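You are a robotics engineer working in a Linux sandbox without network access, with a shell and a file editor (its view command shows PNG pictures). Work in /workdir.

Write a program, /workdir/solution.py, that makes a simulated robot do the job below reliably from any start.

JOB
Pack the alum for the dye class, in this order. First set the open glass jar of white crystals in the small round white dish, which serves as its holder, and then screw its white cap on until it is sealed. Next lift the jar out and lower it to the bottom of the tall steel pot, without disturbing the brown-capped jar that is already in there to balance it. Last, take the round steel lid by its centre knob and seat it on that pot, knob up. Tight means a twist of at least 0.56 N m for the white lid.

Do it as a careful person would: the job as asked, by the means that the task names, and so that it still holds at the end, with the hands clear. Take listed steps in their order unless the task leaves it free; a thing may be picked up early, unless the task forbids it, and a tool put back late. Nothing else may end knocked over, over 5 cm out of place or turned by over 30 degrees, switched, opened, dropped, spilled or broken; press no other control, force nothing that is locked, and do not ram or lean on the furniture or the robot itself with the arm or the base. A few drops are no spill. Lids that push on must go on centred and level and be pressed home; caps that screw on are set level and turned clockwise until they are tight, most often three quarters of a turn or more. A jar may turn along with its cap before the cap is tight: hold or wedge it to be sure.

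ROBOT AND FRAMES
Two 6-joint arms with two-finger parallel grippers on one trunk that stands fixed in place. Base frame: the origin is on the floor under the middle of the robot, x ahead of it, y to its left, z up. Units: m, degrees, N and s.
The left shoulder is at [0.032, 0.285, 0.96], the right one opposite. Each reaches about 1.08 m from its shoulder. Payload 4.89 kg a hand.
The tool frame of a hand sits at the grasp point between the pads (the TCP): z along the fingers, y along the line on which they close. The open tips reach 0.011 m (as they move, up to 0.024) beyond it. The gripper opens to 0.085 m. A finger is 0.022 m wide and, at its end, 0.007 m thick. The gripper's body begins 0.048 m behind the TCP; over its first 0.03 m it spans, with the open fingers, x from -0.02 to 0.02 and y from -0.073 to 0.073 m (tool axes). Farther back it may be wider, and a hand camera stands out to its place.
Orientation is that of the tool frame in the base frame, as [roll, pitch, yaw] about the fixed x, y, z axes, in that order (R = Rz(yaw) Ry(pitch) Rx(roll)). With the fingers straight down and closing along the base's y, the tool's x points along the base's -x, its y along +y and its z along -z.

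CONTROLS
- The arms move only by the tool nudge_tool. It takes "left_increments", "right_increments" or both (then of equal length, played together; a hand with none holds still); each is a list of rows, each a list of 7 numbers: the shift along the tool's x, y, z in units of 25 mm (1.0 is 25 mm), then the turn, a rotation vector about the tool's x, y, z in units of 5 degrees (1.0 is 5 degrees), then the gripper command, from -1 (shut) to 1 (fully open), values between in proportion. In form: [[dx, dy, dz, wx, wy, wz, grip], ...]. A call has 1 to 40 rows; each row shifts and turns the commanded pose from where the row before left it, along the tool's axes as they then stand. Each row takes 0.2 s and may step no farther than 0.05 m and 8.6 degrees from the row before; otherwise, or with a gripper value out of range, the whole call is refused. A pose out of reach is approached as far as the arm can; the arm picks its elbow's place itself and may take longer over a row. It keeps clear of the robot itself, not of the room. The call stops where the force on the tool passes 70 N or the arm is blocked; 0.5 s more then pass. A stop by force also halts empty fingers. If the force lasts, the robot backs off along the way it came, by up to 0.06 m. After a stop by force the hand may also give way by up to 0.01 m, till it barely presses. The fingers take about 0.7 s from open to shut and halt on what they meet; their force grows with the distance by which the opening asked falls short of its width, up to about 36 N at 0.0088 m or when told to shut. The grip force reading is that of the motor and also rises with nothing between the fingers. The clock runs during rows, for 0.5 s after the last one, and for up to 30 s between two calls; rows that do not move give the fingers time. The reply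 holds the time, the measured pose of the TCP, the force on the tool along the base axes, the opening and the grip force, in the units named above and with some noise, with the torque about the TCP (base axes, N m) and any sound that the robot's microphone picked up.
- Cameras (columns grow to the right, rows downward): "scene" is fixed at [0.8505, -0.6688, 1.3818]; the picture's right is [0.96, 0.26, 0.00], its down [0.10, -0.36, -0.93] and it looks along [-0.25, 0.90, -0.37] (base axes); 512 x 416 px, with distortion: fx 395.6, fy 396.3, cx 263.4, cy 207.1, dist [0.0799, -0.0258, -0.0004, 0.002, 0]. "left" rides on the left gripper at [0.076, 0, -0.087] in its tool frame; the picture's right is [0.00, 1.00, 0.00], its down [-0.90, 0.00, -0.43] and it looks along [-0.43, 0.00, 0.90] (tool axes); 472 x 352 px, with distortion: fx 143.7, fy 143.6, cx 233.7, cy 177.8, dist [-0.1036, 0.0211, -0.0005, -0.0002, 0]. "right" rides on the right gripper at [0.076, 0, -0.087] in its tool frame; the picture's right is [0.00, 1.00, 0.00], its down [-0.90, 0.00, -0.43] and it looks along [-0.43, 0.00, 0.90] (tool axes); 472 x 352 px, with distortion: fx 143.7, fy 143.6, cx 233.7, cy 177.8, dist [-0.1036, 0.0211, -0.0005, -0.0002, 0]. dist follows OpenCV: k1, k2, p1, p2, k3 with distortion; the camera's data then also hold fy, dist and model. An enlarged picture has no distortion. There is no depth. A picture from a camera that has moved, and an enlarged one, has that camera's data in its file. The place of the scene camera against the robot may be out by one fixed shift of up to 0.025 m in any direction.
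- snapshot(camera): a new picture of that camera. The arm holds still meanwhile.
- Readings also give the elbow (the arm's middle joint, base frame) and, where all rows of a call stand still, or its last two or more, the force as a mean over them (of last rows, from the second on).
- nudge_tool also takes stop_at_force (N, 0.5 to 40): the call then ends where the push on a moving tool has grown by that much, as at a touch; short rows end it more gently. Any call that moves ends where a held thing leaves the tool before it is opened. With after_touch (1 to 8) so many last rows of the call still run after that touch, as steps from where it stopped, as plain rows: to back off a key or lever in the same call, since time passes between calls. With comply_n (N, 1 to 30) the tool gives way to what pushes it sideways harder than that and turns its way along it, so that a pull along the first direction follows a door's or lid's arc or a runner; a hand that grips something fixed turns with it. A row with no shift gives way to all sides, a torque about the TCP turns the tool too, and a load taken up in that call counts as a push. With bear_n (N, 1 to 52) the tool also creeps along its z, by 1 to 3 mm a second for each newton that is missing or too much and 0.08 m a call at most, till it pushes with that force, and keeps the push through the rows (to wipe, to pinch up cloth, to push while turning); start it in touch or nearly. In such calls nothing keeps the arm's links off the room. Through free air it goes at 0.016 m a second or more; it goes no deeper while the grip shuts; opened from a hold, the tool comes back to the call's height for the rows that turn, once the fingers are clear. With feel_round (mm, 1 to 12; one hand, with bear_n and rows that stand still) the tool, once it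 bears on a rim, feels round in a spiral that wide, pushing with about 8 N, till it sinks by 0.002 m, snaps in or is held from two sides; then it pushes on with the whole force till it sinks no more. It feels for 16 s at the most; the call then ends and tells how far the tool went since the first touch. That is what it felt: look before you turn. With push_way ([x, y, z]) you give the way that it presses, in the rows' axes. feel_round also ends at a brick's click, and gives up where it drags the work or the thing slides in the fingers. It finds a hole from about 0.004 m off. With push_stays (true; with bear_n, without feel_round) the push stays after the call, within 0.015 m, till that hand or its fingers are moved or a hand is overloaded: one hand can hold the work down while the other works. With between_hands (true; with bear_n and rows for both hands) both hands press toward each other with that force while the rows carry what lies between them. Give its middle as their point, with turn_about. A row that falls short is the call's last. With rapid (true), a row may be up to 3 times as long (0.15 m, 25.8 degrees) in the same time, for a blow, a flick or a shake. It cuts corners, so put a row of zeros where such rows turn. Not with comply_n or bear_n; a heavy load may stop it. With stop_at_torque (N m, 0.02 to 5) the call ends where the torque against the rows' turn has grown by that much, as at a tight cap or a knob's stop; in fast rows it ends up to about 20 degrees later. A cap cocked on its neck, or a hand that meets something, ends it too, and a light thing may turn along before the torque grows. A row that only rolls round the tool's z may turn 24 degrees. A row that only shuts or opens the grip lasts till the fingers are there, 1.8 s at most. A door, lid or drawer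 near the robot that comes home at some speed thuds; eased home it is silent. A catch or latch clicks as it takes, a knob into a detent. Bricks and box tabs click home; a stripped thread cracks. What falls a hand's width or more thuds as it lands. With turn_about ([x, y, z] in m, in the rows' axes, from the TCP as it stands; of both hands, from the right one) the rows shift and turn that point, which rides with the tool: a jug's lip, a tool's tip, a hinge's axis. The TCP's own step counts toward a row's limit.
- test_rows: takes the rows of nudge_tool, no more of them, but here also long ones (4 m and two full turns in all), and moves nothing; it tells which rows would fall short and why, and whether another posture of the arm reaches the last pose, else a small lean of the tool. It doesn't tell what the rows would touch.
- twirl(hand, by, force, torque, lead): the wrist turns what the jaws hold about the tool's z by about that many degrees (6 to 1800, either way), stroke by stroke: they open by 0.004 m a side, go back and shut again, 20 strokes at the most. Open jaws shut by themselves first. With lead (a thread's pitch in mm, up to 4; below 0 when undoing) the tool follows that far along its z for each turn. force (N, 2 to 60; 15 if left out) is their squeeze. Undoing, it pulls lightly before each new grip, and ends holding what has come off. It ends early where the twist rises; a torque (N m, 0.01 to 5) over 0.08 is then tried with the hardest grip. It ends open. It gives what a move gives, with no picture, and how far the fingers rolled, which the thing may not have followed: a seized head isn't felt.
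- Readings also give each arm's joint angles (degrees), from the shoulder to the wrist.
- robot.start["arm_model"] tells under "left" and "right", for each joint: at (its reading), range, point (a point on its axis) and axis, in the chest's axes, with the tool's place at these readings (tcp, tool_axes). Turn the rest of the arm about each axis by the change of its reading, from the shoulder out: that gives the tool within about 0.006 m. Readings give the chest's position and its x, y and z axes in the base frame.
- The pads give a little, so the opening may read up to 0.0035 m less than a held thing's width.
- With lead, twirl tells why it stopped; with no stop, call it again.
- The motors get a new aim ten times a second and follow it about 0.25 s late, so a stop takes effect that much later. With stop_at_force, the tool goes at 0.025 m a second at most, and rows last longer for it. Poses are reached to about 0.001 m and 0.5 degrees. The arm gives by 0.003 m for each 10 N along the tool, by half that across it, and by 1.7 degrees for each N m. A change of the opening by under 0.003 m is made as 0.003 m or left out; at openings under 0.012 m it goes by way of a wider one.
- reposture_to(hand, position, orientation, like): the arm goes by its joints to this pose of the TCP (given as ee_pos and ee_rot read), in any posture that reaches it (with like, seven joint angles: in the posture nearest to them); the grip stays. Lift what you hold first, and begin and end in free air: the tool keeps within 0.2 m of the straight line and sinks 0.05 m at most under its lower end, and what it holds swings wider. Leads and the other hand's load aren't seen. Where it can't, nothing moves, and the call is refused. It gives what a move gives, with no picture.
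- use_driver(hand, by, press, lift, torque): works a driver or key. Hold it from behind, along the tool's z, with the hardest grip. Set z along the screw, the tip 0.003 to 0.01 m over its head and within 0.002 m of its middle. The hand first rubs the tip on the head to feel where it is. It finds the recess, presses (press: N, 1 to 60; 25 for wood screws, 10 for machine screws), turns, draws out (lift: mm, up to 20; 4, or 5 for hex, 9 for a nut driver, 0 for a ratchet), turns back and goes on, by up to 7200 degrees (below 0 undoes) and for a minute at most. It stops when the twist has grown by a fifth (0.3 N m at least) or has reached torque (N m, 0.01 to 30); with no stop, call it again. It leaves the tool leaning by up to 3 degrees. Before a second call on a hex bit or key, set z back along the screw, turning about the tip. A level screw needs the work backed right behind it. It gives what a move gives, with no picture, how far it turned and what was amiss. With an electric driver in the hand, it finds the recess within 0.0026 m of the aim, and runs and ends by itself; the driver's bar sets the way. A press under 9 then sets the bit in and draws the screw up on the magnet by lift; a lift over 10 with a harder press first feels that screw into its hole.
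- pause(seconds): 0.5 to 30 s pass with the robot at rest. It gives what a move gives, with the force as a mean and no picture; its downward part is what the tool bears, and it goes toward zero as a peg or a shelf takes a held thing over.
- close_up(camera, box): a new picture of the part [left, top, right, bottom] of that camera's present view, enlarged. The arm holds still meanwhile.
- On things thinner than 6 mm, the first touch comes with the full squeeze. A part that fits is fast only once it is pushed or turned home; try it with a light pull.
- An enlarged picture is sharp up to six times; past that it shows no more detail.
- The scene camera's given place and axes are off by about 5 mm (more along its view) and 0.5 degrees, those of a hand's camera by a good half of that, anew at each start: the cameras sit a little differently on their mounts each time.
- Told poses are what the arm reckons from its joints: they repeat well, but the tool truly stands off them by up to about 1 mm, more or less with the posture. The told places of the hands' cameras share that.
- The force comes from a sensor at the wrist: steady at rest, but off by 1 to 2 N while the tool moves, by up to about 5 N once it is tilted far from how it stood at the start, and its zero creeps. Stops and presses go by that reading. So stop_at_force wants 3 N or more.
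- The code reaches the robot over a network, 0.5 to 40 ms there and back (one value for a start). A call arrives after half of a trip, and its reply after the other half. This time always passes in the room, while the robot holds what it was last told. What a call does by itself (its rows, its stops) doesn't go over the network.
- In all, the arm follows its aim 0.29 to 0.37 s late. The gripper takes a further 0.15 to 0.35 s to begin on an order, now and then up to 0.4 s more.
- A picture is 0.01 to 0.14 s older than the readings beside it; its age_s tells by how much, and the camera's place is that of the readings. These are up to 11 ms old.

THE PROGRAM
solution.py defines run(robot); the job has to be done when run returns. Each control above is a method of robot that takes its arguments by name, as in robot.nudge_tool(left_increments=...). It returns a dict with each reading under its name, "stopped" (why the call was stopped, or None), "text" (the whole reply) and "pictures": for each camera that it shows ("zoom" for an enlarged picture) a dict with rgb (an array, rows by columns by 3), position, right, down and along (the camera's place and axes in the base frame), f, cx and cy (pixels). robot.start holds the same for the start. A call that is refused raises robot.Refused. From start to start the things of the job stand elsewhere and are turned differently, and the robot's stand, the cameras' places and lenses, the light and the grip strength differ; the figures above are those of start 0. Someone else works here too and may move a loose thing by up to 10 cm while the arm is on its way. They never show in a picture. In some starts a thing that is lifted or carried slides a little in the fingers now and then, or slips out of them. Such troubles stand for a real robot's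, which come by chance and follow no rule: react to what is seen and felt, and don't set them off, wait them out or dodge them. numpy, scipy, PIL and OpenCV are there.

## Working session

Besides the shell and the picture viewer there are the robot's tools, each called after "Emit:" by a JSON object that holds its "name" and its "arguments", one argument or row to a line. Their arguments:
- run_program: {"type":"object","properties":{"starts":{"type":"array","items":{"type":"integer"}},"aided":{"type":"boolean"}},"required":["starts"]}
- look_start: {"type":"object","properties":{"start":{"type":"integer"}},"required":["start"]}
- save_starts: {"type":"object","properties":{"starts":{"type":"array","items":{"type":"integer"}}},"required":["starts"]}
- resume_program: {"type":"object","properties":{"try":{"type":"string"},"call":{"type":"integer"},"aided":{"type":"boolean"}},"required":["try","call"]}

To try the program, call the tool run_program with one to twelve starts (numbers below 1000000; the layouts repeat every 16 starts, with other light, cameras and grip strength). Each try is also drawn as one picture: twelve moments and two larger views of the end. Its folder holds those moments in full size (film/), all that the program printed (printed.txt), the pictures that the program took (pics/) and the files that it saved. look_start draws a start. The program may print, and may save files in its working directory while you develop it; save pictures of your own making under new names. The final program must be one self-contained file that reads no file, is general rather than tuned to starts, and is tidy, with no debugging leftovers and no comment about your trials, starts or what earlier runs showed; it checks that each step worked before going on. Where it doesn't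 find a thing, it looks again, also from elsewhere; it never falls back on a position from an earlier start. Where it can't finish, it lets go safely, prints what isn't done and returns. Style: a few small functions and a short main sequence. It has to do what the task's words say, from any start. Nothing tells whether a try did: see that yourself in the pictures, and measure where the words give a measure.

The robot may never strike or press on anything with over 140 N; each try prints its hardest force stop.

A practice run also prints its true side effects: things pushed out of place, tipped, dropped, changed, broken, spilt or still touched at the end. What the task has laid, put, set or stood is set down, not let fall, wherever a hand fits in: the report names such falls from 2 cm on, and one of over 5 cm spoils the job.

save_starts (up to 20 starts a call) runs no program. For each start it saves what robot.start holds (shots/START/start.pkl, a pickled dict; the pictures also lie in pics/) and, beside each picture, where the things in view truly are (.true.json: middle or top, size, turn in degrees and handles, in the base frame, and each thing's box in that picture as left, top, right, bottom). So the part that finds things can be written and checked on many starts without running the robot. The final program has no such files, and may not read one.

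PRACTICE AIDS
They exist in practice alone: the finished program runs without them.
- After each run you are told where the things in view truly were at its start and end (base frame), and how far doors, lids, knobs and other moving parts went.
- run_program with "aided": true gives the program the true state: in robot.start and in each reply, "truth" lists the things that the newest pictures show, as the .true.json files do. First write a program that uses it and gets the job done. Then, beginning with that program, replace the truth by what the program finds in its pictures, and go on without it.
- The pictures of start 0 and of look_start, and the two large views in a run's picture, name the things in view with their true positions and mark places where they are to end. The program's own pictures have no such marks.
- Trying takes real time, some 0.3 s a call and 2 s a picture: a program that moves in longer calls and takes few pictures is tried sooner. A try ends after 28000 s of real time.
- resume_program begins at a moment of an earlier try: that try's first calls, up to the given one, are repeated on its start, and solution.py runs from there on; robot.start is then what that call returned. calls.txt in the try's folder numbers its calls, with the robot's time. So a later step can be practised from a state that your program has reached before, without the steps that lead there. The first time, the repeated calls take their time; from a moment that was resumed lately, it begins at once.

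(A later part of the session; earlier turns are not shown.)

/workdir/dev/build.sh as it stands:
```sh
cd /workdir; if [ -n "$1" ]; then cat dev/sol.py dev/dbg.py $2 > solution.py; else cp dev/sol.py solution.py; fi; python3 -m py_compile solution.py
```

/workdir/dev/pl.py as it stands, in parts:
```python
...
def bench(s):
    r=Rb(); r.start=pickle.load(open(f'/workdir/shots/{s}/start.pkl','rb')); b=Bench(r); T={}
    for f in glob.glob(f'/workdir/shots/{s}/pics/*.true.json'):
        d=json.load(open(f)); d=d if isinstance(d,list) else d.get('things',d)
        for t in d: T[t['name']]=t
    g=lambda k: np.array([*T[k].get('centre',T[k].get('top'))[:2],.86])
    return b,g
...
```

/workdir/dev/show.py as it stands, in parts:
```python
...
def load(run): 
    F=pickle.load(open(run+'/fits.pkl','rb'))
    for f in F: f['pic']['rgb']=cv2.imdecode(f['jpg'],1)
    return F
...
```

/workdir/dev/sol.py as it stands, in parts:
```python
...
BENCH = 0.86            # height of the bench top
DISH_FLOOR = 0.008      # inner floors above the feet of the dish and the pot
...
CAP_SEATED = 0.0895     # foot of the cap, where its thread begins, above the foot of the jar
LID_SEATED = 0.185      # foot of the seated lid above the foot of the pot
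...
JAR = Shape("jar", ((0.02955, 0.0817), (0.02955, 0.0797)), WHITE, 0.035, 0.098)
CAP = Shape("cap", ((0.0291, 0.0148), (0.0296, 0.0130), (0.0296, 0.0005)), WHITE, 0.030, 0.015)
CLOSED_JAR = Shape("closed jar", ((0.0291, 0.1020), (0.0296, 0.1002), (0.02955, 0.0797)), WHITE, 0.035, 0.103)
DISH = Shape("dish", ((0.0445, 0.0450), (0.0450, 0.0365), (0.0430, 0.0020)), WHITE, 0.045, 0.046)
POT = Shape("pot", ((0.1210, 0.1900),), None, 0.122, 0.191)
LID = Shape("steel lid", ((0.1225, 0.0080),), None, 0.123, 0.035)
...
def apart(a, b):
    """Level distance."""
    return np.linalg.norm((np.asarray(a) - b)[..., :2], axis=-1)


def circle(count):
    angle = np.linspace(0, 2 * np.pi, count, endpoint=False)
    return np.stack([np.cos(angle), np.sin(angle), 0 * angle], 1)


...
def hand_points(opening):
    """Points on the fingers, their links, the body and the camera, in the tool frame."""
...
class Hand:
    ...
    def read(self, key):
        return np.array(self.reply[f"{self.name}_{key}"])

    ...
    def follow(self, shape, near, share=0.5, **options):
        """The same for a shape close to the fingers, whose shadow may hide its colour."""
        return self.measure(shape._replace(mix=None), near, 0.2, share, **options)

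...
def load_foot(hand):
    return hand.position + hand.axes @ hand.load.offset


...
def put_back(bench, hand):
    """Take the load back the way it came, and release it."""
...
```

```bash
cd /workdir && sed -n 1,430p dev/sol.py
```

```text
"""Pack the alum: jar into its dish, cap screwed on, jar into the pot, steel lid on the pot.

Every thing in this job is round, so each is found by fitting its outline in a hand camera.
A thing's place is its foot, the middle of its underside, in the base frame. A hand's
attitude is (heading, tilt from straight down, roll about the fingers), in degrees.
"""
from collections import namedtuple
from itertools import product

import cv2
import numpy as np
from scipy.optimize import least_squares
from scipy.spatial.transform import Rotation

UP = np.array([0.0, 0.0, 1.0])
BENCH = 0.86            # height of the bench top
DISH_FLOOR = 0.008      # inner floors above the feet of the dish and the pot
POT_FLOOR = 0.005
CAP_SEATED = 0.0895     # foot of the cap, where its thread begins, above the foot of the jar
LID_SEATED = 0.185      # foot of the seated lid above the foot of the pot
TWIST = 0.80            # N m to which the cap is turned, and the least that seals it
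TWIST_NEEDED = 0.56
FULL_OPENING = 0.085
WRIST_RADIUS = 0.062

# rings: the (radius, height) circles that make the outline, the main one first.
# mix: the blend of red, green and blue in which the thing stands out (None for bare steel).
Shape = namedtuple("Shape", "name rings mix radius height")
WHITE, BROWN = (-0.5, 0.0, 1.0), (1.0, 0.0, -1.0)
JAR = Shape("jar", ((0.02955, 0.0817), (0.02955, 0.0797)), WHITE, 0.035, 0.098)
CAP = Shape("cap", ((0.0291, 0.0148), (0.0296, 0.0130), (0.0296, 0.0005)), WHITE, 0.030, 0.015)
CLOSED_JAR = Shape("closed jar", ((0.0291, 0.1020), (0.0296, 0.1002), (0.02955, 0.0797)), WHITE, 0.035, 0.103)
DISH = Shape("dish", ((0.0445, 0.0450), (0.0450, 0.0365), (0.0430, 0.0020)), WHITE, 0.045, 0.046)
POT = Shape("pot", ((0.1210, 0.1900),), None, 0.122, 0.191)
LID = Shape("steel lid", ((0.1225, 0.0080),), None, 0.123, 0.035)
BROWN_JAR = Shape("brown-capped jar", ((0.0290, 0.1070),), BROWN, 0.033, 0.108)

# width: of the part gripped. low: lowest corner of the pads above the thing's foot.
# past: how far the fingertips reach past its axis. opening: of the fingers on the way in.
Grip = namedtuple("Grip", "width low past opening")
JAR_BODY = Grip(0.070, 0.046, 0.010, 0.085)
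JAR_WAIST = Grip(0.070, 0.0425, 0.008, 0.085)
JAR_TOP = Grip(0.060, 0.0782, 0.013, 0.072)
CAP_RIM = Grip(0.060, 0.003, 0.007, 0.074)
KNOB = Grip(0.041, 0.038, 0.012, 0.070)

# offset: a held thing's foot in the tool frame, now and when it was taken. trail: the poses passed since.
Load = namedtuple("Load", "shape grip offset first_offset trail")
Fit = namedtuple("Fit", "foot share pic rays rings")


class Setback(Exception):
    """A step did not work out and may be tried again."""


def apart(a, b):
    """Level distance."""
    return np.linalg.norm((np.asarray(a) - b)[..., :2], axis=-1)


def circle(count):
    angle = np.linspace(0, 2 * np.pi, count, endpoint=False)
    return np.stack([np.cos(angle), np.sin(angle), 0 * angle], 1)


# ---------------------------------------------------------------- pictures

def camera_axes(pic):
    return np.stack([pic["right"], pic["down"], pic["along"]], 1)


def with_pose(pic, position, axes):
    return dict(pic, position=position, right=axes[:, 0], down=axes[:, 1], along=axes[:, 2])


def project(pic, points):
    """Pixels of points in the base frame."""
    d = (points - pic["position"]) @ camera_axes(pic)
    depth = np.maximum(d[..., 2], 1e-3)
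    x, y = d[..., 0] / depth, d[..., 1] / depth
    k1, k2 = pic.get("dist", (0, 0))[:2]
    gain = 1 + k1 * (x * x + y * y) + k2 * (x * x + y * y) ** 2
    return np.stack([pic["f"] * gain * x + pic["cx"], pic.get("fy", pic["f"]) * gain * y + pic["cy"]], -1)


def sample(pic, points):
    """Colours at a grid of points, NaN outside the picture."""
    uv = np.clip(project(pic, points), -9, 9999).astype(np.float32)
    rgb = cv2.GaussianBlur(pic["rgb"].astype(np.float32), (0, 0), 0.7)
    return cv2.remap(rgb, uv[..., 0], uv[..., 1], cv2.INTER_LINEAR,
                     borderMode=cv2.BORDER_CONSTANT, borderValue=(np.nan,) * 3)


def slopes(image):
    gx, gy = np.gradient(cv2.GaussianBlur(image, (0, 0), 0.8), axis=(0, 1))
    return np.nan_to_num(gx + 1j * gy)


def correlate(image, kernel):
    return cv2.filter2D(np.float32(image), -1, np.float32(kernel), borderType=cv2.BORDER_CONSTANT)


def candidates(pic, shape, near, reach):
    """The likeliest places of a shape within reach of near, as (score, foot), best first."""
    radius, height = shape.rings[0]
    step = 0.002 if radius > 0.1 else 0.0012
    n, m = int((reach + radius) / step) + 4, int(radius / step) + 4
    x, y = np.mgrid[-n:n + 1, -n:n + 1] * step

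    def from_above(level):
        return np.log(sample(pic, np.dstack([x, y, level + 0 * x]) + near) + 8)

    spoke = np.add.outer(np.arange(-m, m + 1), 1j * np.arange(-m, m + 1)) + 1e-9
    ring, inward = np.exp(-0.5 * (abs(spoke) - radius / step) ** 2), -spoke / abs(spoke)
    view = from_above(height)
    if shape.mix:
        g = slopes(view @ np.float32(shape.mix))
        field, kernel = g / (abs(g) + 0.03), inward * ring / ring.sum()
    else:
        g = slopes(view)
        field, kernel = (g * g).sum(2) / ((abs(g) ** 2).sum(2) + 0.002), inward ** 2 * ring / ring.sum()
    score = correlate(field.real, kernel.real) + correlate(field.imag, kernel.imag)
    if shape in (JAR, CAP, CLOSED_JAR):     # alike in size, but the crystals are grainy and the cap is smooth
        face, disc = from_above(0.02) if shape is JAR else view, abs(spoke) < 0.022 / step
        grain = correlate(np.minimum(abs(slopes(face[..., 2])) / 0.05, 1), disc / disc.sum())
        score *= grain if shape is JAR else 1 - grain
    score[np.hypot(x, y) > reach] = -1
    found = []
    for _ in range(3):
        i = np.unravel_index(score.argmax(), score.shape)
        found.append((score[i], near + (x[i], y[i], 0)))
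        score[np.hypot(x - x[i], y - y[i]) < 0.6 * radius] = -1
    return found


def outline_edges(pic, shape, foot, window):
    """Rays through the edges that lie near a shape's outline, and the ring of each."""
    normal, rings, eye = circle(120), np.array(shape.rings), pic["position"] - foot
    ring = rings[((rings[:, 0] - (normal @ eye)[:, None]) / (eye[2] - rings[:, 1])).argmax(1)]
    outline = foot + normal * ring[:, :1] + UP * ring[:, 1:]
    offsets = np.linspace(-window, window, 41)
    strip = sample(pic, outline[:, None] + offsets[:, None] * normal[:, None])
    slope = np.gradient(cv2.GaussianBlur(strip, (0, 0), 1.0, sigmaY=0.6), axis=1)
    slope = np.nan_to_num(-slope @ shape.mix if shape.mix else np.linalg.norm(slope, axis=2))
    peak = slope.argmax(1)
    good = np.flatnonzero((peak > 0) & (peak < 40))
    a, b, c = (slope[good, peak[good] + k] for k in (-1, 0, 1))
    shift = offsets[peak[good]] + (a - c) / (2 * (a - 2 * b + c) - 1e-9) * window / 20
    return outline[good] + shift[:, None] * normal[good] - pic["position"], ring[good]


def misses(eye, rays, rings, foot):
    """By how many millimetres each ray misses its ring on a thing that stands at foot."""
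    along = (foot[2] + rings[:, 1] - eye[2]) / rays[:, 2]
    return 1000 * (apart(eye + rays * along[:, None], foot) - rings[:, 0])


def fit_outline(pic, shape, foot, free_height):
    """Refine a foot; the fit's share tells how much of the outline is seen where it belongs."""
    eye, slack = pic["position"], 2 if shape.radius > 0.1 else 1
    ways = np.eye(3)[:3 if free_height else 2] / 1000
    for window in (0.003, 0.002, 0.0015):
        rays, rings = outline_edges(pic, shape, foot, window * slack)
        if len(rays) < 12:
            return Fit(foot, 0.0, pic, rays, rings)
        foot = foot + least_squares(lambda d: misses(eye, rays, rings, foot + d @ ways),
                                    np.zeros(len(ways)), loss="cauchy", f_scale=0.3 * slack).x @ ways
    close = abs(misses(eye, rays, rings, foot)) < 0.5 * slack
    return Fit(foot, close.sum() / 120, pic, rays[close], rings[close])


def remounted(pic, error):
    """A picture with its camera shifted (mm) and turned (mrad) in the camera's own axes."""
    axes = camera_axes(pic)
    return with_pose(pic, pic["position"] + axes @ error[:3] / 1000,
                     axes @ Rotation.from_rotvec(error[3:6] / 1000).as_matrix())


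def mount_error(fits):
    """The camera error that makes views of one thing on the bench agree, and the misfit left."""
    def residuals(x):
        foot, out = np.array([*(fits[0].foot[:2] + x[6:] / 1000), BENCH]), []
        for fit in fits:
            true = remounted(fit.pic, x)
            rays = fit.rays @ camera_axes(fit.pic) @ camera_axes(true).T
            out.append(misses(true["position"], rays, fit.rings, foot))
        return np.concatenate(out + [0.3 * x[:3], 0.2 * x[3:6]])

    best = least_squares(residuals, np.zeros(8))
    return best.x[:6], best.fun[:-6].std()


# ---------------------------------------------------------------- hands

def orientation(attitude):
    heading, tilt, roll = attitude
    return Rotation.from_euler("ZYZ", [heading, 180 - tilt, roll], degrees=True).as_matrix()


def grip_point(foot, grip, attitude):
    """Where the TCP goes to grip a thing that stands at foot."""
    tilt = np.radians(attitude[1])
    tips = np.sqrt(0.057 ** 2 - (grip.width / 2 - 0.005) ** 2) - 0.0325
    contact = foot + UP * (grip.low + grip.past * np.cos(tilt) + 0.011 * np.sin(tilt))
    return contact - (tips - grip.past) * orientation(attitude)[:, 2]


def hand_points(opening):
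    """Points on the fingers, their links, the body and the camera, in the tool frame."""
    w = opening / 2
    boxes = [(-0.011, 0.011, w, w + 0.014, -0.020, 0.017), (-0.014, 0.014, w, w + 0.033, -0.050, -0.020),
             (-0.014, 0.014, 0.030, 0.073, -0.090, -0.050), (-0.020, 0.020, 0.0, 0.042, -0.100, -0.048),
             (-0.055, 0.0, 0.0, 0.017, -0.118, -0.082), (0.063, 0.098, 0.0, 0.013, -0.114, -0.082)]
    points = [(x, side * y, z) for b in boxes
              for x, side, y, z in product(b[:2], (1, -1), b[2:4], np.linspace(b[4], b[5], 3))]
    return np.vstack([points] + [0.039 * circle(12) - UP * s for s in (0.10, 0.125, 0.15, 0.18)])


class Hand:
    """One arm with its gripper and camera."""

    def __init__(self, robot, name):
        self.robot, self.name, self.reply = robot, name, robot.start
        self.side = 1 if name == "left" else -1
        self.shoulder = np.array([0.06, 0.42 * self.side, 0.96])
        self.attitude, self.opening, self.load = np.zeros(3), FULL_OPENING, None
        self.lens, self.camera_error = robot.start["pictures"][name], None
        self.mount = ((self.lens["position"] - self.position) @ self.axes, self.axes.T @ camera_axes(self.lens))

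    def read(self, key):
        return np.array(self.reply[f"{self.name}_{key}"])

    @property
    def position(self):
        return self.read("ee_pos")

    @property
    def axes(self):
        return Rotation.from_euler("xyz", self.read("ee_rot"), degrees=True).as_matrix()

    def bearing(self, point):
        """The heading of the arm's plane when the wrist is at point."""
        d = point - self.shoulder
        return np.degrees(np.arctan2(d[..., 1], d[..., 0]) + self.side * np.arcsin(0.134 / apart(d, 0)))

    def wrist(self, position, attitude):
        """For a pose of the TCP: the wrist's two corners and the end of the forearm."""
        axis = orientation(attitude)[:, 2]
        last = position - 0.242 * axis
        angle = np.radians(self.bearing(last))
        across = np.stack([-np.sin(angle), np.cos(angle), 0 * angle], -1)
        link = np.cross(axis, across)
        first = last - 0.1 * link / np.linalg.norm(link, axis=-1, keepdims=True)
        return last, first, first + 0.134 * self.side * across

    def reaches(self, position, attitude):
        """Whether a pose is within the arm's stretch and the wrist's travel."""
        last, first, forearm = self.wrist(position, attitude)
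        x, y, z = orientation((*attitude[:2], 0)).T
        twist = np.degrees(np.arctan2((last - first) @ y, (first - last) @ x)) + attitude[2]
        stretch = np.linalg.norm(forearm - self.shoulder, axis=-1)
        return (stretch < 0.809) & (abs(twist) < 168) & (abs((forearm - first) @ z) < 0.116)

    def send(self, rows, **options):
        """Run rows of shifts and turns; tell whether they were stopped."""
        command = 2 * self.opening / FULL_OPENING - 1
        rows = [[*map(float, row), command] for row in rows]
        self.reply = self.robot.nudge_tool(**{f"{self.name}_increments": rows}, **options)
        return bool(self.reply["stopped"])

    def fingers(self, opening):
        self.opening = opening
        self.send([np.zeros(6)])

    def glide(self, position, attitude=None, step=0.04, **options):
        """Go along a straight line, starting and ending gently; tell whether it was stopped."""
        start, first = self.position, self.attitude
        change = (first if attitude is None else np.array(attitude, float)) - first
        count = int(1.5 * max(np.linalg.norm(position - start) / step, abs(change).sum() / 7)) + 2
        if count > 40:
            return (self.glide((start + position) / 2, first + change / 2, step, **options)
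                    or self.glide(position, first + change, step, **options))
        t = np.linspace(0, 1, count + 1)
        share = t * t * (3 - 2 * t)
        axes = [self.axes] + [orientation(first + s * change) for s in share[1:]]
        rows = [np.r_[(position - start) * ds @ a / 0.025, Rotation.from_matrix(a.T @ b).as_rotvec(degrees=True) / 5]
                for ds, a, b in zip(np.diff(share), axes, axes[1:])]
        stopped = self.send(rows, **options)
        got = max(share, key=lambda s: np.sum(orientation(first + s * change) * self.axes)) if stopped else 1
        self.attitude = first + got * change
        return stopped

    def move(self, position, attitude=None, step=0.04, within=0.003, **options):
        """Go to a pose through free air."""
        for _ in range(3):
            if self.glide(position, attitude, step, **options):
                raise Setback(f"the {self.name} hand was stopped: {self.reply['stopped']}")
            off = np.linalg.norm(self.position - position)
            if off < within:
                return
        if off > max(within, 0.004):
            raise Setback(f"the {self.name} hand fell short by {off:.3f} m")

    def look(self, shape, near, reach):
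        """An enlarged picture of all places within reach of near where a shape may stand."""
        radius, height = shape.rings[0]
        view = with_pose(self.lens, self.position + self.axes @ self.mount[0], self.axes @ self.mount[1])
        corners = project(view, near + UP * height + (radius + reach) * circle(24))
        size = np.array(self.lens["rgb"].shape[1::-1]) - 1
        low = np.clip(corners.min(0), 0, size - 30)
        high = np.clip(corners.max(0), low + 30, size)
        pic = self.robot.close_up(camera=self.name, box=[int(v) for v in (*low, *high)])["pictures"]["zoom"]
        return pic if self.camera_error is None else remounted(pic, self.camera_error)

    def measure(self, shape, near, score=0.25, share=0.6, reach=0.016, free_height=True, sunk=0.0):
        """The best fit of a shape that stands close to near, or up to sunk below it; else None."""
        pic = self.look(shape, near, reach + 0.004)
        found = sorted((c for drop in np.arange(0, sunk + 0.001, 0.003)
                        for c in candidates(pic, shape, near - UP * drop, reach)), key=lambda c: -c[0])[:5]
        fits = [fit_outline(pic, shape, foot, free_height) for s, foot in found if s > max(score, 0.6 * found[0][0])]
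        return max((fit for fit in fits if fit.share >= share and abs(fit.foot[2] - near[2]) < 0.025),
                   key=lambda fit: fit.share, default=None)

    def follow(self, shape, near, share=0.5, **options):
        """The same for a shape close to the fingers, whose shadow may hide its colour."""
        return self.measure(shape._replace(mix=None), near, 0.2, share, **options)

    def spot(self, shape, near, reach):
        """The fit of a shape that stands within reach of near, or None."""
        for score, foot in candidates(self.look(shape, near, reach), shape, near, reach):
            fit = score > 0.25 and self.measure(shape, foot, reach=0.028)
            if fit:
                return fit
        return None


# ---------------------------------------------------------------- the bench

class Bench:
    """Both hands, and the places where things were last seen."""

    def __init__(self, robot):
        self.left, self.right = Hand(robot, "left"), Hand(robot, "right")
        self.places, self.busy = {}, None
        self.tried = []

    def other(self, hand):
        return self.left if hand is self.right else self.right

    def clearance(self, points, ignore=()):
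        """The least gap between points and the things on the bench."""
        gap = points[..., 2] - BENCH + 0.05
        for shape, foot in self.places.items():
            if shape not in ignore:
                beside, above = apart(points, foot) - shape.radius, points[..., 2] - foot[2] - shape.height
                if shape is POT:
                    beside = abs(beside + 0.0025) - 0.0025
                outside = np.hypot(np.maximum(beside, 0), np.maximum(above, 0))
                gap = np.minimum(gap, outside + np.minimum(np.maximum(beside, above), 0))
        return gap.min(-1)

    def travel(self, hand, position, attitude, level=1.02, step=0.04):
        """Go up, across and down to a pose, passing over the pot if it is in the way."""
        start, points = hand.position, np.vstack([hand_points(FULL_OPENING), 0.036 * circle(12)])
        for height in (level, 1.12):
            ends = [np.array([*p[:2], max(p[2], height)]) for p in (start, position)]
            path = zip(np.linspace(*ends, 15), np.linspace(hand.attitude, attitude, 15))
            if min(self.clearance(p + points @ orientation(a).T, (JAR, CLOSED_JAR, CAP, DISH, LID)) for p, a in path) > 0.015:
                break
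        for end, pose in zip(ends, (hand.attitude, attitude)):
            for _ in range(15):
                if end[2] > min(start[2], position[2]) + 0.001 and not hand.reaches(end, pose):
                    end[:2] += 0.01 * (hand.shoulder - end)[:2] / apart(hand.shoulder, end)
        if ends[0][2] > start[2] + 0.004:
            hand.move(ends[0], step=step, within=0.02)
        if ends[1][2] > position[2] + 0.004:
            hand.move(ends[1], attitude, step, within=0.02)
        hand.move(position, attitude, step)

    def park(self, hand):
        self.travel(hand, np.array([0.45, 0.42 * hand.side, 1.18]), (0, 0, 0), level=1.12)

    def use(self, hand):
        """Give the room over the bench to this hand."""
        if self.busy is not hand:
            self.park(self.other(hand))
            self.busy = hand

    def aim(self, hand, point, distance, roll=0):
        """Point a hand at a place from a distance; tell whether it can."""
        for tilt, swing in product(range(0, 56, 5), (0, -20, 20)):
            attitude = (hand.bearing(point) + swing, tilt, roll)
            position = point - distance * orientation(attitude)[:, 2]
            points = position + hand_points(FULL_OPENING) @ orientation(attitude).T
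            if hand.reaches(position, attitude) and self.clearance(points) > 0.02:
                self.use(hand)
                self.travel(hand, position, attitude)
                return True
        return False

    def views(self, hand, shape, near):
        """Whence to look for a shape: about its last place first, then all along the bench."""
        if near is not None:
            distance = {POT: 0.22, BROWN_JAR: 0.30, LID: 0.27}.get(shape, 0.17)
            for roll in (0, -120, 120):
                yield hand, near, distance, roll, 0.13
        x, distance = (0.88, 0.26) if shape is POT else (0.78, 0.34) if shape is LID else (0.68, 0.30)
        for y in (0.35, 0.15, 0.55, -0.05) if shape is LID else (-0.05, -0.27, 0.17, -0.45):
            yield self.left if y > 0.1 else self.right, np.array([x, y, BENCH]), distance, 0, 0.22

    def find(self, hand, shape, near=None):
        """Look for a thing until it is seen; return its foot."""
        last = self.places.get(shape)
        for viewer, place, distance, roll, reach in self.views(hand, shape, last if near is None else near):
            if self.aim(viewer, place + UP * shape.rings[0][1], distance, roll):
                fit = (place is last and viewer.measure(shape, place)) or viewer.spot(shape, place, reach)
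                if fit:
                    self.places[shape] = fit.foot
                    return fit.foot
        raise Setback(f"the {shape.name} is not to be seen")

    def know(self, hand, *shapes):
        for shape in shapes:
            if shape not in self.places:
                self.find(hand, shape)

    def best_heading(self, hand, foot, grip, tilt, roll, rise, ignore):
        """The attitude with most room for a grip that also reaches rise above it: (merit, attitude)."""
        best = (-np.inf, None)
        for swing in range(-90, 91, 10):
```

```bash
cd /workdir && sed -n 430,860p dev/sol.py
```

```text
        for swing in range(-90, 91, 10):
            attitude = (hand.bearing(foot) + swing, tilt, roll)
            tcp = grip_point(foot, grip, attitude)
            if hand.reaches(np.array([tcp, tcp + UP * rise]), attitude).all():
                room = self.clearance(tcp + hand_points(grip.opening) @ orientation(attitude).T, ignore)
                blocked = sum(apart(foot, p) < 0.02 and abs(attitude[0] - h) < 45 for p, h in self.tried)
                best = max(best, (min(room, 0.035) - 1e-4 * abs(swing) - 0.02 * blocked, attitude),
                           key=lambda option: option[0])
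        return best

    def plan_carry(self, shape, grip, goal, level, hands, tilts, rolls, ignore):
        """A hand and its attitudes for taking a thing, lifting its foot to level and setting it on goal."""
        options = []
        for hand, tilt, roll in product(hands, tilts, rolls):
            ends = [self.best_heading(hand, foot, grip, tilt, roll, max(level - foot[2], 0.02), ignore)
                    for foot in (self.places[shape], goal)]
            merit = min(ends[0][0], ends[1][0]) - 0.0015 * (tilt - tilts[0]) - 0.02 * hands.index(hand)
            options.append((merit, hand, ends[0][1], ends[1][1]))
        merit, *plan = max(options, key=lambda option: option[0])
        if merit == -np.inf:
            raise Setback(f"the {shape.name} is out of reach")
        return plan

    def take(self, hand, shape, grip, attitude, back):
        """Close the fingers on a thing, watching on the way in that it is still there."""
        self.use(hand)
        hand.fingers(grip.opening)
        foot, way = self.places[shape], orientation(attitude)[:, 2]
        self.travel(hand, grip_point(foot, grip, attitude) - back * way, attitude)
        fit = hand.follow(shape, foot, 0.6)
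        if not fit:
            raise Setback(f"the {shape.name} is no longer where it was")
        foot = self.places[shape] = fit.foot
        tcp = grip_point(foot, grip, attitude)
        hand.move(tcp - back * way, within=0.001)
        if hand.glide(tcp, step=0.006, stop_at_force=5):
            self.tried.append((foot, attitude[0]))
            raise Setback(f"a finger met something beside the {shape.name}")
        fit = hand.follow(shape, foot, 0.35, free_height=False)
        if not fit or apart(fit.foot, foot) > 0.005:
            raise Setback(f"the {shape.name} is not between the fingers")
        hand.fingers(0)
        fit = hand.follow(shape, foot) or fit
        offset = (fit.foot - hand.position) @ hand.axes
        hand.load = Load(shape, grip, offset, offset, [])
        check_grip(hand)


def holds(hand):
    return hand.load is not None and abs(hand.read("gripper_width") - hand.load.grip.width) < 0.007


def check_grip(hand):
    if not holds(hand):
        raise Setback(f"the {hand.load.shape.name} is not in the fingers")


def load_foot(hand):
    return hand.position + hand.axes @ hand.load.offset


def check_load(hand):
    """Make sure that the hand still holds its load, and see whether that has slid in the fingers."""
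    check_grip(hand)
    load = hand.load
    fit = hand.follow(load.shape, load_foot(hand) + UP * 0.003, sunk=0.018)
    foot = fit.foot if fit else load_foot(hand)
    if load.shape is LID:       # it tips about its knob, and comes level under it again when set down
        under_knob = hand.position + hand.axes @ load.first_offset
        if not fit or apart(foot, under_knob) > 0.007:
            raise Setback("the steel lid has tipped in the fingers")
        foot = np.array([*under_knob[:2], foot[2]])
    hand.load = load._replace(offset=(foot - hand.position) @ hand.axes)


def carry(hand, foot, attitude=None, step=0.02, **options):
    """Bring the foot of the load to a place."""
    attitude = hand.attitude if attitude is None else attitude
    hand.load.trail.append((hand.position, hand.attitude))
    hand.move(foot - orientation(attitude) @ hand.load.offset, attitude, step, **options)
    check_load(hand)


def lift(hand, level):
    carry(hand, np.array([*load_foot(hand)[:2], level]), step=0.012)


def lower(hand, goal):
    """Lower the load until something bears it; return how far above the goal that is."""
    for _ in range(2):
        carry(hand, np.array([*goal[:2], min(load_foot(hand)[2], goal[2] + 0.012)]), step=0.006,
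              within=0.0006, stop_at_force=6)
        if apart(load_foot(hand), goal) < 0.001:
            break
    hand.glide(goal - UP * 0.008 - orientation(hand.attitude) @ hand.load.offset, step=0.002, stop_at_force=5)
    check_grip(hand)
    return load_foot(hand)[2] - goal[2]


def release(bench, hand):
    """Open the fingers and draw them up, clear of what they held."""
    load, hand.load = hand.load, None
    bench.places[load.shape] = hand.position + hand.axes @ load.offset
    hand.fingers(load.grip.opening)
    hand.move(hand.position + UP * (load.shape.height - load.grip.low + (0.035 if load.shape is LID else 0.012)),
              step=0.012, within=0.01)


def put_back(bench, hand):
    """Take the load back the way it came, and release it."""
    (origin, attitude), *trail = hand.load.trail
    for position, passed in reversed(trail):
        hand.glide(position + UP * 0.025, passed, step=0.012)
    hand.glide(origin - UP * 0.005, attitude, step=0.004, stop_at_force=5)
    release(bench, hand)


def let_go(bench):
    """After a setback: put back what is still held, and draw the hands clear."""
    for hand in (bench.left, bench.right):
        try:
            if holds(hand):
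                put_back(bench, hand)
            hand.load = None
            if hand.opening == 0:
                hand.fingers(0.07)
            if hand.position[2] < 1.0:
                hand.move(hand.position - 0.06 * hand.axes[:, 2], step=0.015, within=0.03)
        except (Setback, hand.robot.Refused) as setback:
            print(f"While letting go: {setback}")


# ---------------------------------------------------------------- the steps

def calibrate_cameras(bench):
    """See the dish from several sides, to learn how each hand camera sits on its mount."""
    bench.know(bench.right, POT)
    for hand in (bench.left, bench.right):
        if hand.camera_error is not None:
            continue
        dish = bench.find(hand, DISH) * (1, 1, 0) + UP * BENCH
        fits = [hand.measure(DISH, dish) for distance, roll in ((0.24, 0), (0.14, 120), (0.14, 0), (0.14, -120))
                if bench.aim(hand, dish + UP * DISH.height, distance, roll)]
        if len(fits) < 3 or not all(fits):
            raise Setback("the dish was not seen from all sides")
        error, misfit = mount_error(fits)
        if misfit > 0.6:
            raise Setback("the views of the dish disagree")
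        hand.camera_error = error


def stands_in(foot, floor, within, height=0.005):
    return apart(foot, floor) < within and abs(foot[2] - floor[2]) < height


def set_jar_in_dish(bench):
    hand = bench.right
    jar = bench.find(hand, JAR)
    if not stands_in(jar, bench.places[DISH] + UP * DISH_FLOOR, 0.008):
        dish = bench.find(hand, DISH)
        bench.know(hand, CAP)
        level = dish[2] + DISH.height + 0.016
        hand, pick, place = bench.plan_carry(JAR, JAR_BODY, dish + UP * DISH_FLOOR, level,
                                             (bench.right, bench.left), (0, 10, 20), (0,), (JAR,))
        bench.take(hand, JAR, JAR_BODY, pick, 0.07)
        lift(hand, level)
        carry(hand, np.array([*dish[:2], level]), place)
        fit = hand.measure(DISH, dish, share=0.45, free_height=False)
        if not fit:
            raise Setback("the dish is no longer where it was")
        bench.places[DISH] = fit.foot
        carry(hand, np.array([*fit.foot[:2], level]), within=0.001)
        if lower(hand, fit.foot + UP * DISH_FLOOR) > 0.005:
            raise Setback("the jar did not go down into the dish")
        release(bench, hand)
        if not stands_in(bench.find(hand, JAR), fit.foot + UP * DISH_FLOOR, 0.008):
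            raise Setback("the jar does not stand in the dish")


def cap_is_on(bench, hand):
    """Whether the cap lies over the neck of the jar, as low as its thread lets it."""
    cap = bench.find(hand, CAP)
    fit = cap[2] > BENCH + 0.05 and bench.busy.measure(CLOSED_JAR, cap - UP * CAP_SEATED)
    if not fit or abs(fit.foot[2] - bench.places[JAR][2]) > 0.006:
        return False
    bench.places[CLOSED_JAR] = np.array([*fit.foot[:2], bench.places.pop(JAR)[2]])
    del bench.places[CAP]
    return True


def set_cap_on_jar(bench):
    if cap_is_on(bench, bench.right):
        return
    if bench.places[CAP][2] < BENCH + 0.05:
        bench.find(bench.right, JAR)
    jar = bench.places[JAR]
    level = jar[2] + JAR.height + 0.06
    hand, pick, place = bench.plan_carry(CAP, CAP_RIM, jar + UP * CAP_SEATED, level,
                                         (bench.right, bench.left), (0, 10, 20), (0,), (CAP,))
    bench.take(hand, CAP, CAP_RIM, pick, 0.05)
    lift(hand, level - 0.04)
    carry(hand, np.array([*jar[:2], level]), place)
    fit = hand.measure(JAR, jar, score=0.2, share=0.45, free_height=False)
    if not fit:
        raise Setback("the jar is no longer where it was")
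    bench.places[JAR] = fit.foot
    seat = fit.foot + UP * CAP_SEATED
    if lower(hand, seat) > 0.003:       # on the rim: feel round until it sinks
        hand.send([np.zeros(6)] * 3, bear_n=8, feel_round=4, push_way=[*map(float, -UP @ hand.axes)])
        if load_foot(hand)[2] - seat[2] > 0.003:
            raise Setback("the cap did not go down over the neck")
    release(bench, hand)
    if not cap_is_on(bench, hand):
        raise Setback("the cap does not sit on the neck")


STROKE = 28     # degrees to each side through which the turning hand clears the holding one


def plan_screwing(bench, jar):
    """The turning hand and the heading that both hands share."""
    options = []
    for turner, heading in product((bench.right, bench.left), range(-50, 51, 5)):
        holder, strokes = bench.other(turner), [(heading + s, 0, 0) for s in (-STROKE, 0, STROKE)]
        tcp, waist = grip_point(jar + UP * CAP_SEATED, CAP_RIM, strokes[0]), (heading, 67, 0)
        hold = grip_point(jar, JAR_WAIST, waist)
        if turner.reaches(tcp + UP * 0.025, strokes[1]) and holder.reaches(hold, waist):
            points = [tcp + hand_points(0.07) @ orientation(a).T for a in strokes]
            room = bench.clearance(np.vstack(points + [hold + hand_points(0.085) @ orientation(waist).T]),
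                                   (CLOSED_JAR, DISH))
            options.append((min(room, 0.02) - 2e-4 * abs(heading - holder.bearing(jar))
                            + 0.01 * (turner is bench.right), turner, heading))
    if not options:
        raise Setback("the jar is out of reach")
    return max(options, key=lambda option: option[0])[1:]


def turn_stroke(hand, cap, heading):
    """Grip the cap and turn it clockwise through one stroke at most; return the twist reached."""
    attitude = (heading + STROKE, 0, 0)
    hand.move(grip_point(cap, CAP_RIM, attitude), attitude, step=0.01, within=0.0008)
    zero = hand.read("wrist_torque")[2]
    hand.fingers(0)
    if abs(hand.read("gripper_width") - CAP_RIM.width) > 0.005:
        raise Setback("the fingers did not close on the cap")
    snug = hand.send([(0, 0, 0, 0, 0, 0.8)] * (STROKE // 2), bear_n=6, stop_at_torque=0.3)
    twist = 0.0
    while snug and twist < TWIST and facing(hand) > heading - STROKE:
        hand.send([(0, 0, 0, 0, 0, 0.2)] * 2)
        twist = max(twist, hand.read("wrist_torque")[2] - zero)
    hand.attitude = np.array([facing(hand), 0, 0])
    hand.fingers(0.068)
    return twist


def facing(hand):
    """The heading of a hand that points straight down."""
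    return np.degrees(np.arctan2(-hand.axes[1, 0], -hand.axes[0, 0]))


def screw_cap_tight(bench):
    jar = np.array([*bench.find(bench.busy, CLOSED_JAR)[:2], bench.places[DISH][2] + DISH_FLOOR])
    turner, heading = plan_screwing(bench, jar)
    holder, waist, middle = bench.other(turner), (heading, 67, 0), (heading, 0, 0)
    bench.use(turner)
    turner.fingers(CAP_RIM.opening)
    bench.travel(turner, grip_point(jar + UP * CAP_SEATED, CAP_RIM, middle) + UP * 0.025, middle)
    hold = grip_point(jar, JAR_WAIST, waist)
    outside = hold - 0.12 * orientation(waist)[:, 2]
    holder.fingers(FULL_OPENING)
    holder.move(outside - 0.05 * orientation(waist)[:, 2] + UP * 0.05, waist)
    holder.move(outside)
    try:
        fit = turner.follow(CLOSED_JAR, jar)
        if not fit or apart(fit.foot, jar) > 0.004:
            raise Setback("the jar is no longer where it was")
        holder.move(hold, step=0.006, within=0.001, stop_at_force=8)
        holder.fingers(0)
        fit = turner.follow(CLOSED_JAR, jar)
        if not fit or abs(holder.read("gripper_width") - JAR_WAIST.width) > 0.006:
            raise Setback("the jar is not held")
        cap, twists = np.array([*fit.foot[:2], jar[2] + CAP_SEATED]), []
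        while len(twists) < 12 and max(twists, default=0) < TWIST and sum(t > TWIST_NEEDED for t in twists) < 2:
            twists.append(turn_stroke(turner, cap, heading))
    finally:
        turner.fingers(CAP_RIM.opening)
        holder.fingers(FULL_OPENING)
        holder.glide(outside, step=0.012)
        turner.glide(turner.position + UP * 0.02, step=0.01)
        holder.glide(outside - 0.05 * orientation(waist)[:, 2] + UP * 0.05)
        bench.park(holder)
    if max(twists) < TWIST_NEEDED + 0.05:
        raise Setback("the cap did not get tight")
    if not stands_in(bench.find(turner, CLOSED_JAR), jar, 0.010, 0.008):
        raise Setback("the closed jar does not stand in the dish")


def plan_into_pot(bench):
    """A hand, its attitudes at the dish and in the pot, and the free spot on the pot's floor."""
    pot, jar = bench.places[POT], bench.places[CLOSED_JAR]
    spots = np.array([pot + (x, y, POT_FLOOR) for x, y in product(np.arange(-0.06, 0.061, 0.0075), repeat=2)])
    room = np.minimum(POT.radius - 0.005 - apart(spots, pot),
                      apart(spots, bench.places[BROWN_JAR]) - BROWN_JAR.radius - 0.003) - JAR.radius
    spots, room = spots[room > 0.005], room[room > 0.005]
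    options = []
    for hand, tilt, roll in product((bench.left, bench.right), range(25, 51, 5), (-180, 180)):
        merit, pick = bench.best_heading(hand, jar, JAR_TOP, tilt, roll, 0.21, (CLOSED_JAR,))
        for swing in range(-70, 71, 10) if merit > 0 else ():
            attitude = (hand.bearing(pot) + swing, tilt, roll)
            tcp = grip_point(spots, JAR_TOP, attitude)
            able = hand.reaches(tcp, attitude) & hand.reaches(tcp + UP * 0.125, attitude)
            if able.any() and hand.reaches(grip_point(pot_mouth(bench, hand), JAR_TOP, attitude), attitude):
                points = tcp[able, None] + hand_points(JAR_TOP.opening) @ orientation(attitude).T
                last, first, forearm = hand.wrist(tcp[able], attitude)
                arm = np.hstack([np.linspace(last, first, 5, axis=1), np.linspace(first, forearm, 7, axis=1)])
                gaps = np.min([room[able], bench.clearance(points, (CLOSED_JAR,)),
                               bench.clearance(arm, (CLOSED_JAR,)) - WRIST_RADIUS], axis=0)
                options.append((gaps.max() - 1e-4 * tilt - 2e-5 * abs(swing), hand, pick, attitude,
                                spots[able][gaps.argmax()]))
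    if not options:
        raise Setback("no free spot in the pot is within reach")
    return max(options, key=lambda option: option[0])[1:]


def pot_mouth(bench, hand):
    """Where the jar's foot goes before it is lowered: over the pot, on the side of this arm."""
    pot = bench.places[POT]
    return pot + 0.04 * (hand.shoulder - pot) * (1, 1, 0) / apart(hand.shoulder, pot) + UP * (POT.height + 0.022)


def jar_is_in_pot(bench, hand):
    floor = bench.places[POT] + UP * POT_FLOOR
    return stands_in(bench.find(hand, CLOSED_JAR), floor, POT.radius - JAR.radius, 0.012)


def lower_jar_into_pot(bench):
    pot = bench.find(bench.busy, POT)
    bench.find(bench.busy, BROWN_JAR, pot)
    if jar_is_in_pot(bench, bench.busy):
        return
    hand, pick, place, spot = plan_into_pot(bench)
    mouth = pot_mouth(bench, hand)
    bench.take(hand, CLOSED_JAR, JAR_TOP, pick, 0.06)
    lift(hand, mouth[2])
    carry(hand, mouth, place)
    if not hand.measure(POT, pot, share=0.25, reach=0.008, free_height=False):
        raise Setback("the pot is no longer where it was")
    carry(hand, spot + UP * 0.122, step=0.006, stop_at_force=6)
    if lower(hand, spot) > 0.006:
        raise Setback("the jar did not reach the bottom of the pot")
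    release(bench, hand)
    hand.move(hand.position + UP * 0.095, step=0.012, within=0.01)
    if not jar_is_in_pot(bench, hand):
        raise Setback("the jar does not stand on the bottom of the pot")


def carry_lid_over_pot(hand, pot, level, attitude):
    """Rise clear of the pot's handles, and come in from the front: spouts reach out behind the pot."""
    lift(hand, BENCH + 0.07)
    foot = pot + (load_foot(hand) - pot) * max(1, 0.31 / apart(load_foot(hand), pot))
    carry(hand, np.array([min(foot[0], pot[0] - 0.02), foot[1], BENCH + 0.07]), step=0.01)
    lift(hand, level)
    carry(hand, np.array([pot[0] - 0.01, pot[1], level]), attitude)
    carry(hand, pot + (-0.006, 0, LID_SEATED + 0.013), step=0.006, stop_at_force=6)


def lid_is_seated(bench, hand):
    return stands_in(bench.find(hand, LID), bench.places[POT] + UP * LID_SEATED, 0.004, 0.0035)


def seat_lid(bench):
    if lid_is_seated(bench, bench.left):
        return
    on_pot = bench.places[LID][2] > BENCH + 0.1
    pot = bench.places[POT] if on_pot else bench.find(bench.left, POT)
    seat, level = pot + UP * LID_SEATED, pot[2] + POT.height + 0.035
    hand, pick, place = bench.plan_carry(LID, KNOB, seat, level, (bench.left, bench.right),
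                                         (35, 40, 45, 50, 55), (-180, 180), (LID,))
    bench.take(hand, LID, KNOB, pick, 0.07)
    if on_pot:
        lift(hand, seat[2] + 0.016)
    else:
        carry_lid_over_pot(hand, pot, level, place)
    lower(hand, seat - (0.0015, 0, 0))      # a little short of the spouts: the lid's taper centres it
    release(bench, hand)
    if not lid_is_seated(bench, hand):
        raise Setback("the lid is not seated")


STEPS = (("finding the things", calibrate_cameras),
         ("setting the jar in the dish", set_jar_in_dish),
         ("setting the cap on the jar", set_cap_on_jar),
         ("screwing the cap tight", screw_cap_tight),
         ("lowering the jar into the pot", lower_jar_into_pot),
         ("seating the lid on the pot", seat_lid))


def attempt(bench, name, step):
    """Do a step, beginning afresh after each setback; tell whether it was done."""
    for _ in range(10):
        try:
            step(bench)
            return True
        except (Setback, bench.left.robot.Refused) as setback:
            print(f"Setback in {name}: {setback}")
            let_go(bench)
    return False


def run(robot):
    bench = Bench(robot)
    for done, (name, step) in enumerate(STEPS):
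        if not attempt(bench, name, step):
            print("Not done: " + ", ".join(name for name, _ in STEPS[done:]))
            break
    else:
        print("The alum is packed.")
    for hand in (bench.left, bench.right):
        attempt(bench, "drawing back", lambda b: b.park(hand))
```

```bash
cd /workdir && python3 - <<'EOF'
p='dev/sol.py'
s=open(p).read()
s=s.replace('''def let_go(bench):
''','''def landing_place(bench, hand):
    """Where a load that has left the fingers is likeliest to stand."""
    under, rise = {CAP: (JAR, CAP_SEATED), LID: (POT, LID_SEATED)}.get(hand.load.shape, (DISH, DISH_FLOOR))
    foot = load_foot(hand)
    return np.array([*foot[:2], BENCH + (rise if apart(foot, bench.places[under]) < under.radius else 0)])


def let_go(bench):
''')
s=s.replace('''                put_back(bench, hand)
            hand.load = None
''','''                put_back(bench, hand)
            elif hand.load:
                bench.places[hand.load.shape] = landing_place(bench, hand)
            hand.load = None
''')
s=s.replace("fit = hand.follow(shape, foot, 0.6)","fit = hand.follow(shape, foot)")
s=s.replace('''        start, points = hand.position, np.vstack([hand_points(FULL_OPENING), 0.036 * circle(12)])
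''','''        start, points = hand.position, np.vstack([hand_points(FULL_OPENING), 0.036 * circle(12)])
        low_things = (JAR, CLOSED_JAR, CAP, DISH, LID)
''')
s=s.replace("(JAR, CLOSED_JAR, CAP, DISH, LID)) for p, a in path)","low_things) for p, a in path)")
s=s.replace('''        self.places, self.busy = {}, None
        self.tried = []
''','''        self.places, self.busy = {}, None
        self.blocked = []       # (place, heading) of grips at which a finger met something
''')
s=s.replace("blocked = sum(apart(foot, p) < 0.02 and abs(attitude[0] - h) < 45 for p, h in self.tried)","blocked = sum(apart(foot, p) < 0.02 and abs(attitude[0] - h) < 45 for p, h in self.blocked)")
s=s.replace("self.tried.append","self.blocked.append")
s=s.replace('''STROKE = 28     # degrees to each side through which the turning hand clears the holding one


''','')
s=s.replace('''FULL_OPENING = 0.085
''','''STROKE = 28             # degrees to each side through which the turning hand clears the holding one
FULL_OPENING = 0.085
''')
open(p,'w').write(s)
EOF
awk 'length>120' dev/sol.py; grep -n "tried\|STROKE =" dev/sol.py; sh dev/build.sh; python3 -m pyflakes solution.py 2>/dev/null; cp dev/sol.py dev/sol_v4.py; diff dev/sol_v3.py solution.py
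```

```text
23:STROKE = 28             # degrees to each side through which the turning hand clears the holding one
54:    """A step did not work out and may be tried again."""
20c20
< LID_SEATED = 0.184      # foot of the seated lid above the foot of the pot
---
> LID_SEATED = 0.185      # foot of the seated lid above the foot of the pot
22a23
> STROKE = 28             # degrees to each side through which the turning hand clears the holding one
345c346
<         self.tried = []
---
>         self.blocked = []       # (place, heading) of grips at which a finger met something
364a366
>         low_things = (JAR, CLOSED_JAR, CAP, DISH, LID)
368c370
<             if min(self.clearance(p + points @ orientation(a).T, (JAR, CLOSED_JAR, CAP, DISH, LID)) for p, a in path) > 0.015:
---
>             if min(self.clearance(p + points @ orientation(a).T, low_things) for p, a in path) > 0.015:
435c437
<                 blocked = sum(apart(foot, p) < 0.02 and abs(attitude[0] - h) < 45 for p, h in self.tried)
---
>                 blocked = sum(apart(foot, p) < 0.02 and abs(attitude[0] - h) < 45 for p, h in self.blocked)
459c461
<         fit = hand.follow(shape, foot, 0.6)
---
>         fit = hand.follow(shape, foot)
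466c468
<             self.tried.append((foot, attitude[0]))
---
>             self.blocked.append((foot, attitude[0]))
546a549,555
> def landing_place(bench, hand):
>     """Where a load that has left the fingers is likeliest to stand."""
>     under, rise = {CAP: (JAR, CAP_SEATED), LID: (POT, LID_SEATED)}.get(hand.load.shape, (DISH, DISH_FLOOR))
>     foot = load_foot(hand)
>     return np.array([*foot[:2], BENCH + (rise if apart(foot, bench.places[under]) < under.radius else 0)])
> 
> 
552a562,563
>             elif hand.load:
>                 bench.places[hand.load.shape] = landing_place(bench, hand)
558c569
<         except Setback as setback:
---
>         except (Setback, hand.robot.Refused) as setback:
646,648d656
< STROKE = 28     # degrees to each side through which the turning hand clears the holding one
< 
< 
797c805
<     return stands_in(bench.find(hand, LID), bench.places[POT] + UP * LID_SEATED, 0.004, 0.0027)
---
>     return stands_in(bench.find(hand, LID), bench.places[POT] + UP * LID_SEATED, 0.004, 0.0035)
```

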